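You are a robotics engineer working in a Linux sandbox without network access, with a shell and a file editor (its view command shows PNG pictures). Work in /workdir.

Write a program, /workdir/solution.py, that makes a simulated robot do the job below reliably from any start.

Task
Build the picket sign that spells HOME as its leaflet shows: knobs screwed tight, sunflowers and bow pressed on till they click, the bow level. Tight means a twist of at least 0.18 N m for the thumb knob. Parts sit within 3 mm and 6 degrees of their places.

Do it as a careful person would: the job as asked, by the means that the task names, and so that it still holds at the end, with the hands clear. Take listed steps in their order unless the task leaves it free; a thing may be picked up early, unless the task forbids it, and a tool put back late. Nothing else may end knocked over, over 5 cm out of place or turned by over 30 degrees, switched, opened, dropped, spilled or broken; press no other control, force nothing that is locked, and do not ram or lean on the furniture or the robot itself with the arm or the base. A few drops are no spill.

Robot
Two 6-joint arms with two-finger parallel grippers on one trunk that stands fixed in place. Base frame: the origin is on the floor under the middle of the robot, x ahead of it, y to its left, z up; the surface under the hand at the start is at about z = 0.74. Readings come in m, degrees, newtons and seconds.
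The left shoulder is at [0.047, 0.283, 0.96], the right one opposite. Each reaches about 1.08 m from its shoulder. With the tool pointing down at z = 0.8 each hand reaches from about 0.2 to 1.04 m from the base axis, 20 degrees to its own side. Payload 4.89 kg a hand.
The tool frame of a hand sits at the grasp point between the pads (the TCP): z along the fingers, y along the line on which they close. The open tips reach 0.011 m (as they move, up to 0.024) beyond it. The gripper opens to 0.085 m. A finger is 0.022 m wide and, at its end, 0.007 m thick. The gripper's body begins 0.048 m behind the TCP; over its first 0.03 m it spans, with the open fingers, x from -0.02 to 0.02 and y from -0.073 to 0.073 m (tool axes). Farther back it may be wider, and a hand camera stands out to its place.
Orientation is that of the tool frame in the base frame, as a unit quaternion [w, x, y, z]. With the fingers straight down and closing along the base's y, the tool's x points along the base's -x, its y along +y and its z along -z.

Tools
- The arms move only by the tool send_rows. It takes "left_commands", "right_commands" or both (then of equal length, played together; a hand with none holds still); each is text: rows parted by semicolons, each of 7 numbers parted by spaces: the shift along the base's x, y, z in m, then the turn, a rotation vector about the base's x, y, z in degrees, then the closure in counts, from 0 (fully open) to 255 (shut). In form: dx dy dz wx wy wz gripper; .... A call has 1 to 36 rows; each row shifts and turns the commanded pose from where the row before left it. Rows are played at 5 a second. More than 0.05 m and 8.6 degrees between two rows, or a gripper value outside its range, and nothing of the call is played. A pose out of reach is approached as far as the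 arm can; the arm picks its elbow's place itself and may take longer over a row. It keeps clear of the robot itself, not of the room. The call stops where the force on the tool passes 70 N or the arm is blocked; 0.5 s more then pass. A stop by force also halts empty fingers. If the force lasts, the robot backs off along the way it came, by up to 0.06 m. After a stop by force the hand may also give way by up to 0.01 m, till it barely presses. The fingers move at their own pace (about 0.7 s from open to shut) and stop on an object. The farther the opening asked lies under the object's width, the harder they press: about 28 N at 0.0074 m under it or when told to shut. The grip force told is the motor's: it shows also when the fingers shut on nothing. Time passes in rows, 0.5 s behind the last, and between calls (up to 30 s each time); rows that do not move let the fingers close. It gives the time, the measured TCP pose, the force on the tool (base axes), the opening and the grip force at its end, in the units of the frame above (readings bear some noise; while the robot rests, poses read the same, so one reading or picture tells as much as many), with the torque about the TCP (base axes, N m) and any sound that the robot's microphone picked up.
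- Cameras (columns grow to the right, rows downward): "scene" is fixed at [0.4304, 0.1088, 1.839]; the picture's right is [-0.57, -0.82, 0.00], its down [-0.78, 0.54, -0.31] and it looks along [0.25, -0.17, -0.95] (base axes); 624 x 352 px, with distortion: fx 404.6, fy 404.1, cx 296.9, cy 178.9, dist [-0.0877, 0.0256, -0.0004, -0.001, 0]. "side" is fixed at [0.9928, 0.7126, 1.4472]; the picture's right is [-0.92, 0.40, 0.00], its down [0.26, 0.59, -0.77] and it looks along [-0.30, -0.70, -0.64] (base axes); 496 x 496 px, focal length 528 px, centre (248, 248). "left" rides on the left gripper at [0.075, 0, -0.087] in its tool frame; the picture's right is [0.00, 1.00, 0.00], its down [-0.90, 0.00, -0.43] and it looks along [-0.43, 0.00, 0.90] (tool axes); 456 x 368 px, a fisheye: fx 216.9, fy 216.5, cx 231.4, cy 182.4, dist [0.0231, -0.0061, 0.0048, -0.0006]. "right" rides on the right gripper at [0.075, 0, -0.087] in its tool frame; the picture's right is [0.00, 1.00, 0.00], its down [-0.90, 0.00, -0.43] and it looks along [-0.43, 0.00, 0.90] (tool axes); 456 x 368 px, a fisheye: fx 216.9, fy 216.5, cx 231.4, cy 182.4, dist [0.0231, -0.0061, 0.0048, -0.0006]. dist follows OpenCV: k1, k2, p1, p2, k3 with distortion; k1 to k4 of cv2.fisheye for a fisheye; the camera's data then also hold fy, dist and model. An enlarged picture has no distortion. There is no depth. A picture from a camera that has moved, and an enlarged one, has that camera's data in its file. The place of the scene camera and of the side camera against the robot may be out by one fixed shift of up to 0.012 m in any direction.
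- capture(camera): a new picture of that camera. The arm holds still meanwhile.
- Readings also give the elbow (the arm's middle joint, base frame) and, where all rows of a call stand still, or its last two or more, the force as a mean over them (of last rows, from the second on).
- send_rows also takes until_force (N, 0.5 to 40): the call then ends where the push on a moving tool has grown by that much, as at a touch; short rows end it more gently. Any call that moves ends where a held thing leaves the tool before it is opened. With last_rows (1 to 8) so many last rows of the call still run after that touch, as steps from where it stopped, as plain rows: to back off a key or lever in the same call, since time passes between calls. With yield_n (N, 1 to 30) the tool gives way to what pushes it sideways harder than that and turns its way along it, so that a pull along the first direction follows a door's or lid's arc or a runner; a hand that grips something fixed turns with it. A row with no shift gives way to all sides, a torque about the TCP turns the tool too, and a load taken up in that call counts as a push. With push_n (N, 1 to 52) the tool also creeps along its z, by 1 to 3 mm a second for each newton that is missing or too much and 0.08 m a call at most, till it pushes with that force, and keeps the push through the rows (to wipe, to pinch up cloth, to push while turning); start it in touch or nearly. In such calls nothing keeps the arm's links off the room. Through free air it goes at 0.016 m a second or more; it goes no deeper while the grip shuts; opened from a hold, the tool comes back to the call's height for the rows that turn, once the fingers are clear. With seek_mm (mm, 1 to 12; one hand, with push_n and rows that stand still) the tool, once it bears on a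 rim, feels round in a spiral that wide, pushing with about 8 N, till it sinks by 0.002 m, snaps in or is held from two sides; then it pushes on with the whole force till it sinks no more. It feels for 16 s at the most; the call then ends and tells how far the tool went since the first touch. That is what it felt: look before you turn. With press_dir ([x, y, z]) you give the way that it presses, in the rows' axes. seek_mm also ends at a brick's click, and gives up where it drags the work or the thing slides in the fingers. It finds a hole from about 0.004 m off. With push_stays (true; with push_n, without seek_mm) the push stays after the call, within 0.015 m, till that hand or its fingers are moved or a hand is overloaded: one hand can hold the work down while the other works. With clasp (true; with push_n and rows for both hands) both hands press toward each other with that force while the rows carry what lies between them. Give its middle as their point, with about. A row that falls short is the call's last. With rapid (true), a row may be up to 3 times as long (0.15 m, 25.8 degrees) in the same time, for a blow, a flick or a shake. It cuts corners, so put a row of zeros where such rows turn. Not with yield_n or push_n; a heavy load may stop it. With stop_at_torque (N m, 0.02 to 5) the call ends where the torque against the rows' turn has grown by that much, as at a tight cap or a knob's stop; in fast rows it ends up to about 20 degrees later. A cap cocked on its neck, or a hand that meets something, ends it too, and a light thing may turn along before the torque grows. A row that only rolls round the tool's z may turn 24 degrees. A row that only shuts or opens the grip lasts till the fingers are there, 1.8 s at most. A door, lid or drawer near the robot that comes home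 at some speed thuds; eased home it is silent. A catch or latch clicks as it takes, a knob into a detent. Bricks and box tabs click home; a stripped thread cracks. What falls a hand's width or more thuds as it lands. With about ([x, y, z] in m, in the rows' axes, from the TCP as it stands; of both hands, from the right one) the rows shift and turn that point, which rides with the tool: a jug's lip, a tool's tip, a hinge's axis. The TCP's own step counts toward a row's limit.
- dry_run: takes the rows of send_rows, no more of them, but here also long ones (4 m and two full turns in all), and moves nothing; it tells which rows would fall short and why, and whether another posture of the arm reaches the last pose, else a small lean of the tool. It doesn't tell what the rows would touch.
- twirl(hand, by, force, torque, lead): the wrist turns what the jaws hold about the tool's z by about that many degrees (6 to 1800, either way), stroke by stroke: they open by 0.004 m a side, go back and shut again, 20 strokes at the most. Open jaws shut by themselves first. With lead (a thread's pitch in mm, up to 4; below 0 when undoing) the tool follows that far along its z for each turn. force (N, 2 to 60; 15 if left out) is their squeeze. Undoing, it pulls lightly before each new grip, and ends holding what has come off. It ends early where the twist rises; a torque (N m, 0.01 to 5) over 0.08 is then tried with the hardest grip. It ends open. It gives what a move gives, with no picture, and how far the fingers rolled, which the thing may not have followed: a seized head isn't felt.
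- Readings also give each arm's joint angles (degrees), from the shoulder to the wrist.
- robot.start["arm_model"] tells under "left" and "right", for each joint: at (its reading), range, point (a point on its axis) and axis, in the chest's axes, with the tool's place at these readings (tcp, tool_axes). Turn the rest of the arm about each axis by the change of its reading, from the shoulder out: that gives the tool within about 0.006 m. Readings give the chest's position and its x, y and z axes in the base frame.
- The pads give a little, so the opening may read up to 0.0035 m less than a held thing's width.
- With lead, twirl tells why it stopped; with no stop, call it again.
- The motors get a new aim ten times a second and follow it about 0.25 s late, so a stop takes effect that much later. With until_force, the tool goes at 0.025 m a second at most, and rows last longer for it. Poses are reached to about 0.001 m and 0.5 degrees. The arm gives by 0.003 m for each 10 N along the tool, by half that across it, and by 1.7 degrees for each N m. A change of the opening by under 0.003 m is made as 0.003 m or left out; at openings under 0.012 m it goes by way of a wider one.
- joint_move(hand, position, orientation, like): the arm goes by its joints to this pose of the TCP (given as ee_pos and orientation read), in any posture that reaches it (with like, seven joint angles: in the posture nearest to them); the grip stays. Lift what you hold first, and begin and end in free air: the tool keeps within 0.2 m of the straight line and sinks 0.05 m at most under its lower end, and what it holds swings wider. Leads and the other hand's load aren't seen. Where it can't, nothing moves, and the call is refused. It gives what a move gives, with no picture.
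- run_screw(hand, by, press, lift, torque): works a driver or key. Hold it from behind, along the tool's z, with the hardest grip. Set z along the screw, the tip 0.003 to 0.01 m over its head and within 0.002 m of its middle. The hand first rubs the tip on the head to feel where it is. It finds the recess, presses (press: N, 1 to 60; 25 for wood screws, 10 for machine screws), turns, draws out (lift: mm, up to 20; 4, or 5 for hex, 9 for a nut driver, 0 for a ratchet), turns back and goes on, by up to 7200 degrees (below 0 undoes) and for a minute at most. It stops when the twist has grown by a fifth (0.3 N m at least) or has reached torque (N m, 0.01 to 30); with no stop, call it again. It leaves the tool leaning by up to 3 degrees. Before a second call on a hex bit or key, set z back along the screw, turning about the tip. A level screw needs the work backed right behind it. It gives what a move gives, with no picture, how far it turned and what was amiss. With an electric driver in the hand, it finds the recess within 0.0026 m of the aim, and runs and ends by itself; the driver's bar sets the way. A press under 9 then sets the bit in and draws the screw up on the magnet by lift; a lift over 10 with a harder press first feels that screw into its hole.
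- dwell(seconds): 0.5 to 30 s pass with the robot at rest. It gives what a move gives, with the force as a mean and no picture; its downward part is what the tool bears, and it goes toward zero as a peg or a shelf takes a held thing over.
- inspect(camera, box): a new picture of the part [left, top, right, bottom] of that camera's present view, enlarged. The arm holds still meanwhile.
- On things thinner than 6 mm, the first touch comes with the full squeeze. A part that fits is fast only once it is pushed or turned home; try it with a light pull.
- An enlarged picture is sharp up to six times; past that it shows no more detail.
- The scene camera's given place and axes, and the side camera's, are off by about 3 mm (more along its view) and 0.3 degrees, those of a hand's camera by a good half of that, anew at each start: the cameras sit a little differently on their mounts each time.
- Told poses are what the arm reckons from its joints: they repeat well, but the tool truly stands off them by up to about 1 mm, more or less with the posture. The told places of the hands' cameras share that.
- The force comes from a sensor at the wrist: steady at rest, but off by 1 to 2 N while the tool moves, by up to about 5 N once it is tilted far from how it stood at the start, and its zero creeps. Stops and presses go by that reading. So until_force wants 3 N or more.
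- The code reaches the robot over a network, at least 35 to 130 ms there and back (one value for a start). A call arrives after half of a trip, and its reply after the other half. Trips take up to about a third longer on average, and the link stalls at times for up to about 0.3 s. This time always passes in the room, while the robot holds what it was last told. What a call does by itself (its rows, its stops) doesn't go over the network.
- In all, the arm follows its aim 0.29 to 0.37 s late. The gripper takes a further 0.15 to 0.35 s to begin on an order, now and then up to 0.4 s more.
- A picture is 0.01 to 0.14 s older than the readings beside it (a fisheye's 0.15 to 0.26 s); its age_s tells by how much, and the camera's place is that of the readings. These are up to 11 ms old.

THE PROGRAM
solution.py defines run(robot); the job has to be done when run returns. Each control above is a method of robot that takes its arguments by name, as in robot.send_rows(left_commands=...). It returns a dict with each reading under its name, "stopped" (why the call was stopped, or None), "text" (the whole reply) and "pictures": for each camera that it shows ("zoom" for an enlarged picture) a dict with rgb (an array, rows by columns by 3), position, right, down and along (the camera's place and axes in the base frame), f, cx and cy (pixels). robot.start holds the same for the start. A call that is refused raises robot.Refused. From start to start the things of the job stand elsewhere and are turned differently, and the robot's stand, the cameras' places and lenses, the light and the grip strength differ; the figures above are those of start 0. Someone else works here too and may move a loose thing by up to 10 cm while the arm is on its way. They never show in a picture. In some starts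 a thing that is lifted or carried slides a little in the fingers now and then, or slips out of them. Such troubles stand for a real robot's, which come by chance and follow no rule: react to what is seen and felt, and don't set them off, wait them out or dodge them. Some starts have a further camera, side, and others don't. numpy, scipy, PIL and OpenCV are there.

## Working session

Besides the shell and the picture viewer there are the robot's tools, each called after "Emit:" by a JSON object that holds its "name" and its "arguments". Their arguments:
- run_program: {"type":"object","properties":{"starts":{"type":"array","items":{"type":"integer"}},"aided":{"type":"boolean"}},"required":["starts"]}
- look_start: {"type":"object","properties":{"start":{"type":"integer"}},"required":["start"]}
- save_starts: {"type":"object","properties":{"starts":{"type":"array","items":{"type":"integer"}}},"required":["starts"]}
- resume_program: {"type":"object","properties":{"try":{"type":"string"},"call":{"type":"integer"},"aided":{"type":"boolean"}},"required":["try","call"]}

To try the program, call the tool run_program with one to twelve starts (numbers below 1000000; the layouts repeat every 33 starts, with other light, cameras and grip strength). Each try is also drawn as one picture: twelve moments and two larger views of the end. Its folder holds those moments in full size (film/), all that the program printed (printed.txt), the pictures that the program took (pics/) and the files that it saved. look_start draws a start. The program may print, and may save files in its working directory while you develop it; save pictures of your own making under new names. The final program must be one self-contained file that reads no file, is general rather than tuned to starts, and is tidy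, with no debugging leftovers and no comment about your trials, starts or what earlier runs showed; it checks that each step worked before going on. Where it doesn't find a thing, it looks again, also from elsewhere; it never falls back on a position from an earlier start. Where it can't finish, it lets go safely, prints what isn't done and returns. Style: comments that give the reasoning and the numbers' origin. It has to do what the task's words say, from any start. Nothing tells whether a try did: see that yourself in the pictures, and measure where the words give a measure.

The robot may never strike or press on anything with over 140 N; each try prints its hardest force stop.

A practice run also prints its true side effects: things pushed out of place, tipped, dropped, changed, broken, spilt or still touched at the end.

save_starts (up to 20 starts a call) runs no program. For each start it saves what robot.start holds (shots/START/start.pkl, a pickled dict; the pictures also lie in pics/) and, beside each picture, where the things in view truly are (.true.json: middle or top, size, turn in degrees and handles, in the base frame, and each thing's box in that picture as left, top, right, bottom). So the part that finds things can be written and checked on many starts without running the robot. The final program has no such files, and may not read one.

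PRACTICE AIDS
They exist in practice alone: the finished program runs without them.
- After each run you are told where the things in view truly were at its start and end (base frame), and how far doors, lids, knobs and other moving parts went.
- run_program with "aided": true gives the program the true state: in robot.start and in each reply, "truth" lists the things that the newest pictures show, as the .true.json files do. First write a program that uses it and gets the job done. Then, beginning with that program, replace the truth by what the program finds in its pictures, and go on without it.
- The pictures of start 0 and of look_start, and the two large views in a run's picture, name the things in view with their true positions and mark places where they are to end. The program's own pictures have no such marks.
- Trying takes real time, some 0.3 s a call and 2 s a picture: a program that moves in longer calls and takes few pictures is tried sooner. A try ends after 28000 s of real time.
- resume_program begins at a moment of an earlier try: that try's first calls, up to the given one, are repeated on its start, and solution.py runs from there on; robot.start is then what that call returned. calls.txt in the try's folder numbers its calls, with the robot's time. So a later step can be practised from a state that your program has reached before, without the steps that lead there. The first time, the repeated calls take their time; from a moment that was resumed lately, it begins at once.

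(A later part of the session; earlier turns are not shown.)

Emit:
{"name": "run_program", "arguments": {"starts": [1,4,5,6,7,11,14,18]}}

```text
start 1: the program ran to its end; ended at 22 s after 15 calls; force stops 0; side effects: none; picture: runs/007_start1/film.png
truly, at the start (base frame, m): sign back middle [0.647, 0.021, 0.769], turned -90.0 degrees; white picket middle [0.598, 0.424, 0.765], turned 82.0 degrees; green picket middle [0.607, 0.324, 0.765], turned -98.0 degrees; white picket middle [0.593, -0.279, 0.765], turned -90.0 degrees; green picket middle [0.692, -0.398, 0.761], turned -86.0 degrees; cross rail middle [0.493, 0.021, 0.761], turned -90.0 degrees; cross rail middle [0.796, 0.021, 0.761], turned -90.0 degrees; letter h plaque middle [0.766, 0.321, 0.757], turned -90.0 degrees; wreath plaque middle [0.766, 0.406, 0.765], turned -90.0 degrees; letter m plaque middle [0.869, -0.224, 0.748], turned -88.0 degrees; letter e plaque middle [0.894, -0.36, 0.748], turned 109.0 degrees; thumb knob middle [0.487, 0.191, 0.758], turned -173.0 degrees; sunflower button middle [0.62, 0.203, 0.759], turned 75.0 degrees; thumb knob middle [0.571, 0.231, 0.758], turned -90.0 degrees; sunflower button middle [0.691, 0.247, 0.759], turned -12.0 degrees; thumb knob middle [0.606, -0.174, 0.758], turned 158.0 degrees
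truly, at the end (base frame, m): sign back middle [0.647, 0.021, 0.769], turned -90.0 degrees; white picket middle [0.598, 0.424, 0.765], turned 82.0 degrees; green picket middle [0.607, 0.324, 0.765], turned -98.0 degrees; white picket middle [0.593, -0.279, 0.765], turned -90.0 degrees; green picket middle [0.692, -0.398, 0.761], turned -86.0 degrees; cross rail middle [0.493, 0.021, 0.761], turned -90.0 degrees; cross rail middle [0.796, 0.021, 0.761], turned -90.0 degrees; letter h plaque middle [0.766, 0.321, 0.757], turned -90.0 degrees; wreath plaque middle [0.766, 0.406, 0.765], turned -90.0 degrees; letter m plaque middle [0.869, -0.224, 0.748], turned -88.0 degrees; letter e plaque middle [0.894, -0.36, 0.748], turned 109.0 degrees; thumb knob middle [0.487, 0.191, 0.758], turned -173.0 degrees; sunflower button middle [0.62, 0.203, 0.759], turned 75.0 degrees; thumb knob middle [0.571, 0.231, 0.758], turned -90.0 degrees; sunflower button middle [0.691, 0.247, 0.759], turned -12.0 degrees; thumb knob middle [0.606, -0.174, 0.758], turned 158.0 degrees

start 4: the program ran to its end; ended at 23 s after 15 calls; force stops 0; side effects: pressed on wallx- with the arm or base; picture: runs/007_start4/film.png
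truly, at the start (base frame, m): sign back middle [0.7, 0.035, 0.769], turned -90.0 degrees; white picket middle [0.609, 0.431, 0.765], turned 80.0 degrees; green picket middle [0.646, 0.335, 0.765], turned -90.0 degrees; white picket middle [0.703, -0.26, 0.765], turned -103.0 degrees; green picket middle [0.719, -0.37, 0.765], turned -84.0 degrees; cross rail middle [0.547, 0.035, 0.761], turned -90.0 degrees; cross rail middle [0.85, 0.035, 0.761], turned -90.0 degrees; letter h plaque middle [0.82, 0.335, 0.757], turned -90.0 degrees; wreath plaque middle [0.855, 0.42, 0.765], turned -63.0 degrees; letter m plaque middle [0.886, -0.367, 0.755], turned -81.0 degrees; letter e plaque middle [1.026, -0.208, 0.748], turned -26.0 degrees; thumb knob middle [0.557, 0.256, 0.758], turned -2.0 degrees; sunflower button middle [0.696, 0.253, 0.759], turned -4.0 degrees; thumb knob middle [0.55, 0.212, 0.758], turned -26.0 degrees; sunflower button middle [0.755, 0.245, 0.759], turned -90.0 degrees; thumb knob middle [0.523, -0.15, 0.758], turned 71.0 degrees
truly, at the end (base frame, m): sign back middle [0.7, 0.035, 0.769], turned -90.0 degrees; white picket middle [0.609, 0.431, 0.765], turned 80.0 degrees; green picket middle [0.646, 0.335, 0.765], turned -90.0 degrees; white picket middle [0.703, -0.26, 0.765], turned -103.0 degrees; green picket middle [0.719, -0.37, 0.765], turned -84.0 degrees; cross rail middle [0.547, 0.035, 0.761], turned -90.0 degrees; cross rail middle [0.85, 0.035, 0.761], turned -90.0 degrees; letter h plaque middle [0.82, 0.335, 0.757], turned -90.0 degrees; wreath plaque middle [0.855, 0.42, 0.765], turned -63.0 degrees; letter m plaque middle [0.886, -0.367, 0.755], turned -81.0 degrees; letter e plaque middle [1.026, -0.208, 0.748],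 turned -26.0 degrees; thumb knob middle [0.557, 0.256, 0.758], turned -2.0 degrees; sunflower button middle [0.696, 0.253, 0.759], turned -4.0 degrees; thumb knob middle [0.55, 0.212, 0.758], turned -26.0 degrees; sunflower button middle [0.755, 0.245, 0.759], turned -90.0 degrees; thumb knob middle [0.523, -0.15, 0.758], turned 71.0 degrees

start 5: the program ran to its end; ended at 25 s after 15 calls; force stops 0; side effects: none; picture: runs/007_start5/film.png
truly, at the start (base frame, m): sign back middle [0.6, -0.015, 0.769], turned -90.0 degrees; white picket middle [0.546, 0.37, 0.765], turned -90.0 degrees; green picket middle [0.546, 0.285, 0.765], turned -90.0 degrees; white picket middle [0.546, -0.315, 0.765], turned -90.0 degrees; green picket middle [0.54, -0.45, 0.758], turned -124.0 degrees; cross rail middle [0.447, -0.015, 0.761], turned -90.0 degrees; cross rail middle [0.75, -0.015, 0.761], turned -90.0 degrees; letter h plaque middle [0.773, 0.294, 0.757], turned 139.0 degrees; wreath plaque middle [0.72, 0.37, 0.765], turned -90.0 degrees; letter m plaque middle [0.829, -0.294, 0.748], turned -63.0 degrees; letter e plaque middle [0.82, -0.406, 0.748], turned -56.0 degrees; thumb knob middle [0.471, 0.21, 0.758], turned 175.0 degrees; sunflower button middle [0.419, 0.225, 0.759], turned 4.0 degrees; thumb knob middle [0.565, 0.214, 0.758], turned 35.0 degrees; sunflower button middle [0.655, 0.195, 0.759], turned -90.0 degrees; thumb knob middle [0.435, -0.236, 0.758], turned 142.0 degrees
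truly, at the end (base frame, m): sign back middle [0.6, -0.015, 0.769], turned -90.0 degrees; white picket middle [0.546, 0.37, 0.765], turned -90.0 degrees; green picket middle [0.546, 0.285, 0.765], turned -90.0 degrees; white picket middle [0.546, -0.315, 0.765], turned -90.0 degrees; green picket middle [0.54, -0.45, 0.758], turned -124.0 degrees; cross rail middle [0.447, -0.015, 0.761], turned -90.0 degrees; cross rail middle [0.75, -0.015, 0.761], turned -90.0 degrees; letter h plaque middle [0.773, 0.294, 0.757], turned 139.0 degrees; wreath plaque middle [0.72, 0.37, 0.765], turned -90.0 degrees; letter m plaque middle [0.829, -0.294, 0.748], turned -63.0 degrees; letter e plaque middle [0.82, -0.406, 0.748], turned -56.0 degrees; thumb knob middle [0.471, 0.21, 0.758], turned 175.0 degrees; sunflower button middle [0.419, 0.225, 0.759], turned 4.0 degrees; thumb knob middle [0.565, 0.214, 0.758], turned 35.0 degrees; sunflower button middle [0.655, 0.195, 0.759], turned -90.0 degrees; thumb knob middle [0.435, -0.236, 0.758], turned 142.0 degrees

start 6: the program ran to its end; ended at 24 s after 15 calls; force stops 0; side effects: none; picture: runs/007_start6/film.png
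truly, at the start (base frame, m): sign back middle [0.7, -0.015, 0.769], turned -90.0 degrees; white picket middle [0.663, 0.373, 0.765], turned 90.0 degrees; green picket middle [0.647, 0.285, 0.765], turned -90.0 degrees; white picket middle [0.646, -0.315, 0.765], turned -90.0 degrees; green picket middle [0.646, -0.4, 0.765], turned -90.0 degrees; cross rail middle [0.547, -0.015, 0.761], turned -90.0 degrees; cross rail middle [0.85, -0.015, 0.761], turned -90.0 degrees; letter h plaque middle [0.82, 0.285, 0.757], turned -90.0 degrees; wreath plaque middle [0.88, 0.38, 0.764], turned 142.0 degrees; letter m plaque middle [0.823, -0.224, 0.757], turned 152.0 degrees; letter e plaque middle [0.888, -0.424, 0.755], turned 44.0 degrees; thumb knob middle [0.507, 0.278, 0.753], turned 176.0 degrees; sunflower button middle [0.628, 0.171, 0.759], turned 5.0 degrees; thumb knob middle [0.55, 0.228, 0.758], turned 100.0 degrees; sunflower button middle [0.755, 0.195, 0.759], turned -90.0 degrees; thumb knob middle [0.537, -0.206, 0.758], turned 85.0 degrees
truly, at the end (base frame, m): sign back middle [0.7, -0.015, 0.769], turned -90.0 degrees; white picket middle [0.663, 0.373, 0.765], turned 90.0 degrees; green picket middle [0.647, 0.285, 0.765], turned -90.0 degrees; white picket middle [0.646, -0.315, 0.765], turned -90.0 degrees; green picket middle [0.646, -0.4, 0.765], turned -90.0 degrees; cross rail middle [0.547, -0.015, 0.761], turned -90.0 degrees; cross rail middle [0.85, -0.015, 0.761], turned -90.0 degrees; letter h plaque middle [0.82, 0.285, 0.757], turned -90.0 degrees; wreath plaque middle [0.88, 0.38, 0.764], turned 142.0 degrees; letter m plaque middle [0.823, -0.224, 0.757], turned 152.0 degrees; letter e plaque middle [0.888, -0.424, 0.755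], turned 44.0 degrees; thumb knob middle [0.507, 0.278, 0.753], turned 176.0 degrees; sunflower button middle [0.628, 0.171, 0.759], turned 5.0 degrees; thumb knob middle [0.55, 0.228, 0.758], turned 100.0 degrees; sunflower button middle [0.755, 0.195, 0.759], turned -90.0 degrees; thumb knob middle [0.537, -0.206, 0.758], turned 85.0 degrees

start 7: the program ran to its end; ended at 27 s after 15 calls; force stops 0; side effects: none; picture: runs/007_start7/film.png
truly, at the start (base frame, m): sign back middle [0.65, -0.015, 0.769], turned -90.0 degrees; white picket middle [0.596, 0.37, 0.765], turned -90.0 degrees; green picket middle [0.596, 0.285, 0.765], turned -90.0 degrees; white picket middle [0.596, -0.315, 0.765], turned -90.0 degrees; green picket middle [0.596, -0.4, 0.765], turned -90.0 degrees; cross rail middle [0.497, -0.015, 0.761], turned -90.0 degrees; cross rail middle [0.8, -0.015, 0.761], turned -90.0 degrees; letter h plaque middle [0.77, 0.285, 0.757], turned -90.0 degrees; wreath plaque middle [0.77, 0.37, 0.765], turned -90.0 degrees; letter m plaque middle [0.889, -0.268, 0.748], turned 39.0 degrees; letter e plaque middle [0.809, -0.438, 0.757], turned -147.0 degrees; thumb knob middle [0.641, 0.228, 0.758], turned 59.0 degrees; sunflower button middle [0.634, 0.171, 0.759], turned 132.0 degrees; thumb knob middle [0.575, 0.195, 0.758], turned -90.0 degrees; sunflower button middle [0.704, 0.221, 0.759], turned -176.0 degrees; thumb knob middle [0.474, -0.229, 0.758], turned 136.0 degrees
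truly, at the end (base frame, m): sign back middle [0.65, -0.015, 0.769], turned -90.0 degrees; white picket middle [0.596, 0.37, 0.765], turned -90.0 degrees; green picket middle [0.596, 0.285, 0.765], turned -90.0 degrees; white picket middle [0.596, -0.315, 0.765], turned -90.0 degrees; green picket middle [0.596, -0.4, 0.765], turned -90.0 degrees; cross rail middle [0.497, -0.015, 0.761], turned -90.0 degrees; cross rail middle [0.8, -0.015, 0.761], turned -90.0 degrees; letter h plaque middle [0.77, 0.285, 0.757], turned -90.0 degrees; wreath plaque middle [0.77, 0.37, 0.765], turned -90.0 degrees; letter m plaque middle [0.889, -0.268, 0.748], turned 39.0 degrees; letter e plaque middle [0.809, -0.438, 0.757], turned -147.0 degrees; thumb knob middle [0.641, 0.228, 0.758], turned 59.0 degrees; sunflower button middle [0.634, 0.171, 0.759], turned 132.0 degrees; thumb knob middle [0.575, 0.195, 0.758], turned -90.0 degrees; sunflower button middle [0.704, 0.221, 0.759], turned -176.0 degrees; thumb knob middle [0.474, -0.229, 0.758], turned 136.0 degrees

start 11: the program ran to its end; ended at 25 s after 15 calls; force stops 0; side effects: none; picture: runs/007_start11/film.png
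truly, at the start (base frame, m): sign back middle [0.75, -0.065, 0.769], turned -90.0 degrees; white picket middle [0.657, 0.332, 0.762], turned -72.0 degrees; green picket middle [0.696, 0.235, 0.765], turned -90.0 degrees; white picket middle [0.696, -0.365, 0.765], turned -90.0 degrees; green picket middle [0.654, -0.49, 0.759], turned 118.0 degrees; cross rail middle [0.597, -0.065, 0.761], turned -90.0 degrees; cross rail middle [0.9, -0.065, 0.761], turned -90.0 degrees; letter h plaque middle [0.902, 0.239, 0.757], turned 144.0 degrees; wreath plaque middle [0.898, 0.337, 0.765], turned 171.0 degrees; letter m plaque middle [0.95, -0.41, 0.753], turned -7.0 degrees; letter e plaque middle [0.851, -0.443, 0.757], turned 167.0 degrees; thumb knob middle [0.587, 0.17, 0.758], turned -8.0 degrees; sunflower button middle [0.74, 0.145, 0.759], turned -90.0 degrees; thumb knob middle [0.651, 0.175, 0.758], turned -171.0 degrees; sunflower button middle [0.805, 0.145, 0.759], turned -90.0 degrees; thumb knob middle [0.613, -0.294, 0.758], turned 146.0 degrees
truly, at the end (base frame, m): sign back middle [0.75, -0.065, 0.769], turned -90.0 degrees; white picket middle [0.657, 0.332, 0.762], turned -72.0 degrees; green picket middle [0.696, 0.235, 0.765], turned -90.0 degrees; white picket middle [0.696, -0.365, 0.765], turned -90.0 degrees; green picket middle [0.654, -0.49, 0.759], turned 118.0 degrees; cross rail middle [0.597, -0.065, 0.761], turned -90.0 degrees; cross rail middle [0.9, -0.065, 0.761], turned -90.0 degrees; letter h plaque middle [0.902, 0.239, 0.757], turned 144.0 degrees; wreath plaque middle [0.898, 0.337, 0.765], turned 171.0 degrees; letter m plaque middle [0.95, -0.41, 0.753], turned -7.0 degrees; letter e plaque middle [0.851, -0.443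, 0.757], turned 167.0 degrees; thumb knob middle [0.587, 0.17, 0.758], turned -8.0 degrees; sunflower button middle [0.74, 0.145, 0.759], turned -90.0 degrees; thumb knob middle [0.651, 0.175, 0.758], turned -171.0 degrees; sunflower button middle [0.805, 0.145, 0.759], turned -90.0 degrees; thumb knob middle [0.613, -0.294, 0.758], turned 146.0 degrees

start 14: the program ran to its end; ended at 24 s after 15 calls; force stops 0; side effects: pressed on wallx- with the arm or base; picture: runs/007_start14/film.png
truly, at the start (base frame, m): sign back middle [0.55, 0.035, 0.769], turned -90.0 degrees; white picket middle [0.497, 0.42, 0.765], turned -90.0 degrees; green picket middle [0.497, 0.335, 0.765], turned -90.0 degrees; white picket middle [0.497, -0.265, 0.765], turned -90.0 degrees; green picket middle [0.51, -0.354, 0.765], turned -96.0 degrees; cross rail middle [0.397, 0.035, 0.761], turned -90.0 degrees; cross rail middle [0.7, 0.035, 0.761], turned -90.0 degrees; letter h plaque middle [0.721, 0.333, 0.757], turned 2.0 degrees; wreath plaque middle [0.701, 0.423, 0.765], turned -143.0 degrees; letter m plaque middle [0.68, -0.394, 0.757], turned -115.0 degrees; letter e plaque middle [0.709, -0.268, 0.757], turned 51.0 degrees; thumb knob middle [0.375, 0.278, 0.758], turned -127.0 degrees; sunflower button middle [0.381, 0.203, 0.759], turned 90.0 degrees; thumb knob middle [0.485, 0.278, 0.758], turned -172.0 degrees; sunflower button middle [0.597, 0.224, 0.759], turned -96.0 degrees; thumb knob middle [0.378, -0.17, 0.758], turned -149.0 degrees
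truly, at the end (base frame, m): sign back middle [0.55, 0.035, 0.769], turned -90.0 degrees; white picket middle [0.497, 0.42, 0.765], turned -90.0 degrees; green picket middle [0.497, 0.335, 0.765], turned -90.0 degrees; white picket middle [0.497, -0.265, 0.765], turned -90.0 degrees; green picket middle [0.51, -0.354, 0.765], turned -96.0 degrees; cross rail middle [0.397, 0.035, 0.761], turned -90.0 degrees; cross rail middle [0.7, 0.035, 0.761], turned -90.0 degrees; letter h plaque middle [0.721, 0.333, 0.757], turned 2.0 degrees; wreath plaque middle [0.701, 0.423, 0.765], turned -143.0 degrees; letter m plaque middle [0.68, -0.394, 0.757], turned -115.0 degrees; letter e plaque middle [0.709, -0.268, 0.757], turned 51.0 degrees; thumb knob middle [0.375, 0.278, 0.758], turned -127.0 degrees; sunflower button middle [0.381, 0.203, 0.759], turned 90.0 degrees; thumb knob middle [0.485, 0.278, 0.758], turned -172.0 degrees; sunflower button middle [0.597, 0.224, 0.759], turned -96.0 degrees; thumb knob middle [0.378, -0.17, 0.758], turned -149.0 degrees

start 18: the program ran to its end; ended at 25 s after 15 calls; force stops 0; side effects: none; picture: runs/007_start18/film.png
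truly, at the start (base frame, m): sign back middle [0.75, -0.115, 0.769], turned -90.0 degrees; white picket middle [0.696, 0.27, 0.765], turned -90.0 degrees; green picket middle [0.696, 0.185, 0.765], turned -90.0 degrees; white picket middle [0.697, -0.415, 0.765], turned -90.0 degrees; green picket middle [0.697, -0.5, 0.765], turned -90.0 degrees; cross rail middle [0.597, -0.115, 0.761], turned -90.0 degrees; cross rail middle [0.9, -0.115, 0.761], turned -90.0 degrees; letter h plaque middle [0.927, 0.165, 0.757], turned -161.0 degrees; wreath plaque middle [0.911, 0.278, 0.765], turned -109.0 degrees; letter m plaque middle [0.897, -0.535, 0.757], turned 22.0 degrees; letter e plaque middle [1.032, -0.411, 0.748], turned -52.0 degrees; thumb knob middle [0.632, 0.077, 0.758], turned 18.0 degrees; sunflower button middle [0.74, 0.095, 0.759], turned -90.0 degrees; thumb knob middle [0.689, 0.123, 0.758], turned 148.0 degrees; sunflower button middle [0.805, 0.095, 0.759], turned -90.0 degrees; thumb knob middle [0.634, -0.351, 0.758], turned 70.0 degrees
truly, at the end (base frame, m): sign back middle [0.75, -0.115, 0.769], turned -90.0 degrees; white picket middle [0.696, 0.27, 0.765], turned -90.0 degrees; green picket middle [0.696, 0.185, 0.765], turned -90.0 degrees; white picket middle [0.697, -0.415, 0.765], turned -90.0 degrees; green picket middle [0.697, -0.5, 0.765], turned -90.0 degrees; cross rail middle [0.597, -0.115, 0.761], turned -90.0 degrees; cross rail middle [0.9, -0.115, 0.761], turned -90.0 degrees; letter h plaque middle [0.927, 0.165, 0.757], turned -161.0 degrees; wreath plaque middle [0.911, 0.278, 0.765], turned -109.0 degrees; letter m plaque middle [0.897, -0.535, 0.757], turned 22.0 degrees; letter e plaque middle [1.032, -0.411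, 0.748], turned -52.0 degrees; thumb knob middle [0.632, 0.077, 0.758], turned 18.0 degrees; sunflower button middle [0.74, 0.095, 0.759], turned -90.0 degrees; thumb knob middle [0.689, 0.123, 0.758], turned 148.0 degrees; sunflower button middle [0.805, 0.095, 0.759], turned -90.0 degrees; thumb knob middle [0.634, -0.351, 0.758], turned 70.0 degrees
```

```bash
cd /workdir && ls . src dev runs && cat build.py && wc -l src/*
```

```text
.:
build.py
dev
m.png
m2.png
mont.py
pics
runs
shots
show_truth.py
solution.py
src
start0

dev:
C0.pkl
base0.py
base1.py
t1.py
t2.py
t3.py
t4.py
util.py
vis.py
x_survey.py

runs:
002_start0
003_start0
004_start0
005_start6
005_start8
006_start0
007_start1
007_start11
007_start14
007_start18
007_start4
007_start5
007_start6
007_start7

src:
05_dev.py
10_geom.py
20_models.py
30_fit.py
40_survey.py
50_arm.py
import glob,sys
final='final' in sys.argv
extra=[a for a in sys.argv[1:] if a.endswith('.py')]
t=''.join(open(f).read() for f in sorted(glob.glob('/workdir/src/*.py'))+extra)
if final: t=''.join(l for l in t.splitlines(True) if not l.rstrip().endswith('#DEV'))
open('/workdir/solution.py','w').write(t); compile(t,'s','exec'); print(len(t.splitlines()),'lines')
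   13 src/05_dev.py
  122 src/10_geom.py
  102 src/20_models.py
  249 src/30_fit.py
  174 src/40_survey.py
  132 src/50_arm.py
  792 total
```

```bash
cd /workdir && cat src/05_dev.py src/10_geom.py src/20_models.py
```

```text
import pickle, os, time  #DEV
LOGS = {}  #DEV
SHOTS = []  #DEV
def note(*a, level=1):  #DEV
    import numpy as np  #DEV
    np.set_printoptions(precision=3, suppress=True, linewidth=250)  #DEV
    if not LOGS: LOGS.update({1: open('log.txt', 'w'), 2: open('full.txt', 'w')})  #DEV
    for k in range(level, 3): LOGS[k].write(' '.join(str(x) for x in a) + '\n'); LOGS[k].flush()  #DEV
def keep(arm, shot, view):  #DEV
    view.number = len(SHOTS); SHOTS.append(0)  #DEV
    pickle.dump(dict(shot=shot, mount=arm.mount, opening=arm.opening, correction=arm.correction, tint=arm.tint, side=arm.side, time=arm.reply['time_s']), open('v%03d.pkl' % view.number, 'wb'))  #DEV
    note('    view', view.number, level=2)  #DEV
def show(T): return '%s tilt %.1f head %.2f' % ((T[:3, 3] * 1000).round(1), tilt(T), heading(T))  #DEV
import itertools

import cv2
import numpy as np
from scipy.ndimage import gaussian_filter
from scipy.spatial import ConvexHull
from scipy.spatial.transform import Rotation

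MM = 0.001
UP = np.array([0.0, 0.0, 1.0])


# ---------------------------------------------------------------- geometry

def unit(v):
    return np.asarray(v, float) / np.linalg.norm(v)


def rot(vector):
    """Rotation matrix of a rotation vector in degrees."""
    return Rotation.from_rotvec(np.asarray(vector, float), degrees=True).as_matrix()


def rotvec(matrix):
    return Rotation.from_matrix(matrix).as_rotvec(degrees=True)


def rot_z(degrees):
    return rot([0, 0, degrees])


def swing(a, b):
    """Rotation vector (degrees) of the shortest turn from direction a to direction b."""
    axis = np.cross(a, b)
    sine = np.linalg.norm(axis)
    if sine < 1e-9:
        return np.zeros(3) if np.dot(a, b) > 0 else 180 * unit(np.cross(a, [0.6, 0.8, 0.1]))
    return axis / sine * np.degrees(np.arctan2(sine, np.dot(a, b)))


def angle(a, b):
    return float(np.linalg.norm(swing(a, b)))


def wrap(degrees, period=360):
    return (degrees + period / 2) % period - period / 2


def frame(place=(0, 0, 0), axes=None):
    """A pose as a 4 x 4 matrix."""
    pose = np.eye(4)
    pose[:3, 3] = place
    if axes is not None:
        pose[:3, :3] = axes
    return pose


def inverse(pose):
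    return frame(-pose[:3, :3].T @ pose[:3, 3], pose[:3, :3].T)


def carry(pose, points):
    """Points of a pose's own frame, in the frame that the pose is given in."""
    return np.asarray(points, float) @ pose[:3, :3].T + pose[:3, 3]


def shifted(pose, shift):
    return frame(pose[:3, 3] + shift, pose[:3, :3])


def heading(pose):
    return float(np.degrees(np.arctan2(pose[1, 0], pose[0, 0])))


def tilt(pose):
    return angle(pose[:3, 2], UP)


class Solid:
    """A convex body, given by its corners."""

    def __init__(self, corners):
        self.corners = np.asarray(corners, float)
        self.planes = np.unique(ConvexHull(self.corners).equations.round(7), axis=0)
        self.middle = self.corners.mean(0)
        self.radius = np.linalg.norm(self.corners - self.middle, axis=1).max()

    def crossed(self, eye, points, reach, margin):
        """Which sight lines eye + t (point - eye), 0 < t < reach, pass through the grown body."""
        slope = (points - eye) @ self.planes[:, :3].T
        start = self.planes[:, :3] @ eye + self.planes[:, 3] - margin
        cut = -start / np.where(np.abs(slope) < 1e-12, 1e-12, slope)
        enter = np.where(slope <= -1e-12, cut, 0).max(1)
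        leave = np.where(slope > -1e-12, cut, reach).min(1)
        return np.maximum(enter, 0) < np.minimum(leave, reach)

    def gap(self, points):
        """Distance of points from the body (a lower bound near corners; below 0 inside)."""
        return (points @ self.planes[:, :3].T + self.planes[:, 3]).max(1)


def ring(radius, z, x=0.0, y=0.0, count=28):
    """A level circle; like the three helpers below it takes millimetres and gives metres."""
    turn = np.arange(count) * 2 * np.pi / count
    return np.c_[x + radius * np.cos(turn), y + radius * np.sin(turn), np.full(count, z)] * MM


def outline(corners, z):
    return np.c_[np.asarray(corners, float), np.full(len(corners), z)] * MM


def prism(corners, bottom, top):
    return Solid(np.vstack([outline(corners, bottom), outline(corners, top)]))


def turned(profile, x=0.0, y=0.0, count=28):
    """A body of revolution from (radius, z) pairs."""
    return Solid(np.vstack([ring(radius, z, x, y, count) for radius, z in profile]))


def oblong(x0, x1, y0, y1):
    return [(x0, y0), (x1, y0), (x1, y1), (x0, y1)]


# ---------------------------------------------------------------- the kit
# Sizes are in mm, measured in close-up pictures of the parts. Each part's frame has its origin in
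# the middle of its underside, z out of the sign's face and x toward the sign's top (the ring).

BRIGHT, DARK = np.ones(3) / 3 ** 0.5, -np.ones(3) / 3 ** 0.5


class Layer:
    """Shapes of one colour: solids (their joint silhouette counts) or flat outlines.

    shade is the colour step from outside to inside, or None where it has to be learnt from the
    picture. Small details are only used once the search is no wider than reach (mm).
    """

    def __init__(self, shapes, shade=None, reach=99.0, weight=1.0, hidden_by=()):
        self.shapes, self.shade, self.reach = shapes, shade, reach * MM
        self.weight, self.hidden_by = weight, hidden_by


class Model:
    """A part: its body, the layers by which it is seen, and the turn after which it repeats."""

    def __init__(self, solids, layers, period=360):
        self.solids, self.layers, self.period = solids, layers, period
        self.corners = np.vstack([solid.corners for solid in solids])
        self.middle = (self.corners.min(0) + self.corners.max(0)) / 2
        self.radius = np.linalg.norm(self.corners - self.middle, axis=1).max()

    def at(self, pose):
        return [(solid, pose) for solid in self.solids]


ROUND = 0  # the period of a part that looks the same at every turn

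# The back's origin lies on its face. The outer columns are threaded studs, the inner ones pegs.
ROWS = (-62.0, 62.0)
COLUMNS = (99.0, 33.0, -33.0, -99.0)
PEG_TOP = 28.0
PEGS = [turned([(3, 0), (3, PEG_TOP - 2), (1.8, PEG_TOP)], x, y, 16) for x in ROWS for y in COLUMNS]
PANEL = prism(oblong(-85, 85, -145, 145), -12, 0)
BACK = Model([PANEL] + PEGS, [Layer([PANEL], weight=0.5, hidden_by=PEGS), Layer(PEGS, reach=3)])
HANGER = ring(11.5, -6, 98)

PLANK = 9.0  # thickness of pickets and rails
PICKET_OUTLINE = [(-95, -26), (92, -26), (118, 0), (92, 26), (-95, 26)]
SLAT = prism(PICKET_OUTLINE, 0, PLANK)
BOSS = prism(oblong(-7.5, 7.5, -7.5, 7.5), PLANK, 16)
PICKET = Model([SLAT, BOSS], [Layer([SLAT], weight=0.5), Layer([BOSS], reach=2, weight=0.5),
                              Layer([ring(3.5, PLANK, x) for x in ROWS], DARK, 3, 3)])

RAIL_OUTLINE = oblong(-13, 13, -135, 135)
BAR = prism(RAIL_OUTLINE, 0, PLANK)
RAIL = Model([BAR], [Layer([BAR], weight=0.5),
                     Layer([ring(3.5, PLANK, 0, y) for y in COLUMNS], DARK, 3, 3)], 180)

KNOB_SOLIDS = [turned([(13.6, 5.5), (13.6, 15.4), (9, 17.8), (3, 19)]), turned([(9, 0), (9, 5.5)])]
KNOB = Model(KNOB_SOLIDS, [Layer(KNOB_SOLIDS)], ROUND)

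# The petals' jagged rim only gives the sunflower's rough place; its dark heart gives the exact one.
PETALS = turned([(15.5, 14), (16.5, 17.6)])
HEART = turned([(8.1, 17.6), (5.7, 19.8), (2, 21)])
STALK = turned([(9.3, 0), (9.3, 12)])
SUNFLOWER = Model([turned([(9.3, 11), (18.5, 15), (17, 19)]), HEART, STALK],
                  [Layer([PETALS], weight=0.3), Layer([HEART], reach=4),
                   Layer([STALK], reach=2, weight=0.5, hidden_by=[turned([(19, 11), (19, 19)])])],
                  ROUND)

PLATE_OUTLINE = oblong(-28, 28, -25, 25)
PLATE = prism(PLATE_OUTLINE, 0, 14)
LETTERS = {
    'H': [(21, 17), (21, 10), (3.5, 10), (3.5, -10), (21, -10), (21, -17), (-21, -17), (-21, -10),
          (-3.5, -10), (-3.5, 10), (-21, 10), (-21, 17)],
    'M': [(21, 17), (21, 10), (2.5, 0), (21, -10), (21, -17), (-21, -17), (-21, -10), (7, -10),
          (-11, 0), (7, 10), (-21, 10), (-21, 17)],
    'E': [(21, 17), (21, -14), (14, -14), (14, 10), (3.5, 10), (3.5, -9.5), (-3.5, -9.5),
          (-3.5, 10), (-14, 10), (-14, -14), (-21, -14), (-21, 17)],
}
POST_X, POST_SHOULDER, POST_TOP = 18.0, 25.0, 32.0
GARLAND = turned([(23, 14), (23, 20), (19, 24)], -1)
POST = [turned([(6, POST_SHOULDER - 0.5), (6, POST_SHOULDER + 0.3)], POST_X),
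        turned([(2.9, POST_SHOULDER), (2.9, 30.5), (1.9, POST_TOP)], POST_X, count=16)]
WREATH = Model([PLATE, GARLAND] + POST,
               [Layer([PLATE], hidden_by=[GARLAND] + POST), Layer(POST, reach=2, weight=2)])
BARE_PLAQUE = Model([PLATE], [Layer([PLATE])], 180)


def letter_plaque(letter):
    face = Layer([outline(LETTERS[letter], 16)], BRIGHT, 2)
    return Model([PLATE, prism(oblong(-21, 21, -17, 17), 14, 16)], [Layer([PLATE]), face],
                 180 if letter == 'H' else 360)


LOBE = [(2.8, 5), (7.5, 16.5), (7.5, 19.5), (6, 21.8), (2.5, 23)]
BOW_SOLIDS = [turned([(5.7, 0), (5.7, 11.8)])] + [
    prism([(flip * x, side * y) for x, y in LOBE for flip in (1, -1)], 0, 10.6) for side in (1, -1)]
BOW = Model(BOW_SOLIDS, [Layer(BOW_SOLIDS)], 180)

MODELS = {'back': BACK, 'white picket': PICKET, 'green picket': PICKET, 'rail': RAIL, 'knob': KNOB,
          'sunflower': SUNFLOWER, 'plaque': BARE_PLAQUE, 'wreath': WREATH, 'bow': BOW,
          **{letter: letter_plaque(letter) for letter in LETTERS}}
```

```bash
cd /workdir && cat src/30_fit.py
```

```text
# ---------------------------------------------------------------- pictures and pose fitting

def tip_reach(opening):
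    """How far the finger tips stand beyond the TCP: they swing on 57 mm links, from 11 mm when
    open to 24 mm when shut."""
    return 0.0241 - 0.057 + np.sqrt(0.057 ** 2 - (opening / 2 - 0.0062) ** 2)


def gripper_solids(opening):
    """Pads, finger links and body in the tool frame."""
    y, tip = opening / 2 / MM, tip_reach(opening) / MM
    solids = [prism(oblong(-38, 38, -38, 38), -75, -130), prism(oblong(-20, 20, -38, 38), -48, -80)]
    for side in (1, -1):
        solids.append(prism(oblong(-11, 11, side * y, side * (y + 7)), tip - 38, tip))
        links = [(9, y + 7, tip - 5), (9, y + 14, tip - 8), (13, y + 2, tip - 38),
                 (14, y + 22, tip - 36), (14, y / 2 + 54, tip - 50), (20, y + 2, tip - 46),
                 (20, 8, -60), (20, 70, -65)]
        solids.append(Solid([np.array([s * a, side * b, c]) * MM
                             for a, b, c in links for s in (1, -1)]))
    return solids


class View:
    """A hand camera's picture with the camera's corrected pose (x right, y down, z along)."""

    def __init__(self, picture, mount, opening, correction=np.eye(4)):
        axes = np.array([picture['right'], picture['down'], picture['along']], float).T
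        self.told = frame(picture['position'], Rotation.from_matrix(axes).as_matrix())
        self.tool = self.told @ inverse(mount)
        self.camera = self.told @ correction
        self.focal = np.array([picture['f'], picture.get('fy', picture['f'])], float)
        self.centre = np.array([picture['cx'], picture['cy']], float) - 0.5  # told from the corner
        self.fisheye = picture['dist'] if picture.get('model') == 'fisheye' else None
        self.rgb = np.asarray(picture['rgb'], np.float32)
        self.gripper = [(solid, self.tool) for solid in gripper_solids(opening)]
        self.blurred = {}

    @property
    def eye(self):
        return self.camera[:3, 3]

    def local(self, points):
        return (np.asarray(points, float) - self.eye) @ self.camera[:3, :3]

    def project(self, points):
        local = self.local(points)
        if self.fisheye is None:
            return self.centre + self.focal * local[..., :2] / np.maximum(local[..., 2:], 1e-3)
        off = np.linalg.norm(local[..., :2], axis=-1, keepdims=True) + 1e-12
        theta = np.arctan2(off, local[..., 2:])
        bent = theta * (1 + sum(k * theta ** (2 * i + 2) for i, k in enumerate(self.fisheye)))
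        return self.centre + self.focal * local[..., :2] * bent / off

    def inside(self, pixels, border=2):
        size = np.array(self.rgb.shape[1::-1])
        return np.all((pixels > border) & (pixels < size - 1 - border), axis=-1)

    def colours(self, pixels, blur=0.7):
        """Colours at a 2-D array of pixel positions."""
        blur = max(0.7, round(blur * 2) / 2)
        if blur not in self.blurred:
            self.blurred[blur] = cv2.GaussianBlur(self.rgb, (0, 0), blur)
        return cv2.remap(self.blurred[blur], pixels.astype(np.float32), None, cv2.INTER_LINEAR,
                         borderMode=cv2.BORDER_REPLICATE)

    def blocked(self, points, bodies, reach=0.995, margin=MM):
        """Which sight lines to the points meet one of the (solid, pose) bodies."""
        hit = np.zeros(len(points), bool)
        rays = points - self.eye
        rays /= np.linalg.norm(rays, axis=1, keepdims=True)
        for solid, pose in bodies:
            near = np.linalg.norm(np.cross(rays, carry(pose, solid.middle) - self.eye), axis=1)
            test = (near < solid.radius + 2 * abs(margin)) & ~hit
            if test.any():
                back = inverse(pose)
                hit[test] = solid.crossed(carry(back, self.eye), carry(back, points[test]),
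                                          reach, margin)
        return hit


def along_loop(view, world, spacing):
    """Evenly spread points on a closed loop, with the loop's outward normals in the picture."""
    pixels = view.project(world)
    sides = np.roll(pixels, -1, 0) - pixels
    lengths = np.linalg.norm(sides, axis=1) + 1e-9
    ends = np.cumsum(lengths)
    count = int(np.clip(ends[-1] / spacing, 12, 160))
    at = (np.arange(count) + 0.5) * ends[-1] / count
    side = np.searchsorted(ends, at)
    share = (1 - (ends[side] - at) / lengths[side])[:, None]
    points = world[side] * (1 - share) + np.roll(world, -1, 0)[side] * share
    sense = np.sign(np.sum(pixels[:, 0] * sides[:, 1] - pixels[:, 1] * sides[:, 0]))
    return points, sense * sides[side][:, ::-1] * [1, -1] / lengths[side, None]


def contour(view, layer, pose, others):
    """Visible points of a layer's outline, with their normals."""
    points, normals = [], []
    for shape in layer.shapes:
        if isinstance(shape, Solid):
            world = carry(pose, shape.corners)
            hull = cv2.convexHull(view.project(world).astype(np.float32), returnPoints=False)
            on, normal = along_loop(view, world[hull[:, 0]], 4)
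            siblings = [(other, pose) for other in layer.shapes if other is not shape]
            free = ~view.blocked(on, siblings, 9, 0.2 * MM)
        else:
            on, normal = along_loop(view, carry(pose, shape), 4)
            free = np.full(len(on), (view.eye - on[0]) @ pose[:3, 2] > 0)
        points.append(on[free])
        normals.append(normal[free])
    points, normals = np.vstack(points), np.vstack(normals)
    seen = view.inside(view.project(points), 4) & (view.local(points)[:, 2] > 0.02)
    seen &= ~view.blocked(points, view.gripper, 9 if layer.shade is None else 0.995)
    seen &= ~view.blocked(points, others)
    seen &= ~view.blocked(points, [(solid, pose) for solid in layer.hidden_by], 0.995, 0)
    return points[seen], normals[seen]


def belonging(colours, inner, outer):
    """For each colour, the chance that it is the part's and not the surroundings', judged by
    histograms of the colours just inside and just outside the present outline."""
    cells = np.minimum(np.sqrt(np.maximum(colours, 0)) * 1.5, 23).astype(int) @ [576, 24, 1]
    counts = []
    for chosen in (cells[:, inner], cells[:, outer]):
        count = np.bincount(chosen.ravel(), minlength=24 ** 3).reshape(24, 24, 24) / chosen.size
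        counts.append(gaussian_filter(count, 0.6).ravel()[cells] + 1e-6)
    return counts[0] / (counts[0] + counts[1])


def find_edges(view, layer, points, normals, reach):
    """Search along each normal, up to reach metres, for the layer's edge.

    Returns the edges' offsets in metres and a weight that is 0 where there is no edge.
    """
    scale = view.focal[0] / view.local(points)[:, 2]
    step = max(1.0, float(np.median(scale)) * reach / 10)
    span = int(np.ceil(max(2.0, np.median(scale) * reach / step)))
    offsets = np.arange(-span - 5, span + 6)
    pixels = view.project(points)[:, None] + normals[:, None] * (offsets * step)[:, None]
    colours = view.colours(pixels, 0.6 * step)
    change = (colours[:, 2:] - colours[:, :-2]) / 2
    floor = 25 + (colours[:, 2:] + colours[:, :-2]).mean(2) / 2
    if layer.shade is None:
        strength = np.linalg.norm(change, axis=2) / np.sqrt(floor * 150)
        own = belonging(colours, offsets < -0.3 * span - 1, offsets > 0.3 * span + 1)
        sums = np.cumsum(own, 1) / 4
        drop = 2 * sums[:, 4:-5] - sums[:, :-9] - sums[:, 9:] - own[:, 5:-4] / 4 + own[:, 9:] / 4
        fitting = np.clip(drop[:, :2 * span + 1], 0.03, 1)
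    else:
        strength = np.maximum(0, -change @ layer.shade) / np.sqrt(floor * 150)
        fitting = 1.0
    before, here, after = (strength[:, 3 + i:4 + i + 2 * span] for i in range(3))
    nearness = np.exp(-0.5 * (offsets[5:-5] / span) ** 2)
    merit = np.sqrt(np.minimum(here, 0.25)) * fitting * nearness
    merit *= (here >= before) & (here > after) & (here > 0.012)
    rows, best = np.arange(len(points)), merit.argmax(1)
    low, top, high = before[rows, best], here[rows, best], after[rows, best]
    between = 0.5 * (high - low) / np.maximum(2 * top - low - high, 1e-6)
    found = (best - span + np.clip(between, -0.5, 0.5)) * step / scale
    return found, np.minimum(merit[rows, best] / nearness[best] / 0.2, 1) * (merit[rows, best] > 0)


def edge_equations(view, model, pose, reach, others):
    """Per outline point: its place, the direction in which a shift of it is seen, the shift
    that would bring it on the edge, and that edge's weight."""
    found = [(np.zeros((0, 3)), np.zeros((0, 3)), np.zeros(0), np.zeros(0))]
    for layer in model.layers:
        if reach > layer.reach:
            continue
        points, normals = contour(view, layer, pose, others)
        if len(points) < 4:
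            continue
        offsets, weights = find_edges(view, layer, points, normals, reach)
        local = view.local(points)
        slant = -(normals * local[:, :2]).sum(1) / local[:, 2]
        directions = np.c_[normals, slant] @ view.camera[:3, :3].T
        found.append((points, directions, offsets, weights * layer.weight))
    return [np.concatenate(column) for column in zip(*found)]


def robust(offsets, weights, reach):
    """Cauchy weights over the variance of one edge point (0.4 mm, as neighbours err alike)."""
    return weights / (1 + (offsets / (0.25 * reach)) ** 2) / max(0.4 * MM, 0.25 * reach) ** 2


class Fit:
    """A fitted pose; share is the part of the visible outline that lies on an edge."""

    def __init__(self, pose, share, count):
        self.pose, self.share, self.count = pose, share, count


def fit_pose(model, pose, views, reaches, spread, others=(), anchor=None):
    """Move a model till its outlines lie on the pictures' edges.

    reaches are the search widths of the rounds, in mm. spread says how far the pose may be
    expected to lie from the anchor (the first guess by default): mm along, then degrees about,
    the anchor's own axes.
    """
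    anchor = pose if anchor is None else anchor
    axes = np.kron(np.eye(2), anchor[:3, :3])
    sigma = np.r_[np.array(spread[:3]) * MM, np.radians(spread[3:])]
    prior = axes @ np.diag(sigma ** -2) @ axes.T
    for reach in np.array(reaches) * MM:
        parts = [edge_equations(view, model, pose, reach, others) for view in views]
        points, directions, offsets, weights = (np.concatenate(c) for c in zip(*parts))
        if len(points) < 8:
            return Fit(pose, 0.0, 0)
        rows = np.c_[directions, np.cross(points - pose[:3, 3], directions)]
        away = np.r_[pose[:3, 3] - anchor[:3, 3],
                     np.radians(rotvec(pose[:3, :3] @ anchor[:3, :3].T))]
        step = np.zeros(6)
        for width in (2, 1, 1, 1):
            weighted = rows.T * robust(offsets - rows @ step, weights, reach * width)
            step = np.linalg.solve(weighted @ rows + prior, weighted @ offsets - prior @ away)
        pose = frame(pose[:3, 3] + step[:3], rot(np.degrees(step[3:])) @ pose[:3, :3])
    close = np.exp(-0.5 * ((offsets - rows @ step) / (0.45 * reach)) ** 2)
    return Fit(pose, float(np.mean(close * np.minimum(2 * weights, 1))), len(points))


def fit_camera(model, pose, views):
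    """How the camera truly sits on its mount, from views of one thing with the hand turned.

    The told mount errs by about 1.6 mm and 0.2 degrees. That error turns with the hand while the
    thing stays, so both can be solved for together.
    """
    error, prior = np.zeros(6), np.diag(np.r_[[0] * 6, [(2 * MM) ** -2] * 3, [0.003 ** -2] * 3])
    for reach in np.array([5, 4, 3, 2, 2, 1.5, 1, 1, 1]) * MM:
        parts = []
        for view in views:
            points, directions, offsets, weights = edge_equations(view, model, pose, reach, ())
            seen = directions @ view.camera[:3, :3]
            rows = np.c_[directions, np.cross(points - pose[:3, 3], directions),
                         -seen, -np.cross(view.local(points), seen)]
            parts.append((rows, offsets, weights))
        rows, offsets, weights = (np.concatenate(c) for c in zip(*parts))
        step = np.zeros(12)
        for width in (2, 1, 1, 1):
            weighted = rows.T * robust(offsets - rows @ step, weights, reach * width) / 10
            step = np.linalg.solve(weighted @ rows + prior + np.eye(12),
                                   weighted @ offsets - prior @ np.r_[np.zeros(6), error])
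        pose = frame(pose[:3, 3] + step[:3], rot(np.degrees(step[3:6])) @ pose[:3, :3])
        error += step[6:]
        correction = frame(error[:3], rot(np.degrees(error[3:])))
        for view in views:
            view.camera = view.told @ correction
    return correction, pose
```

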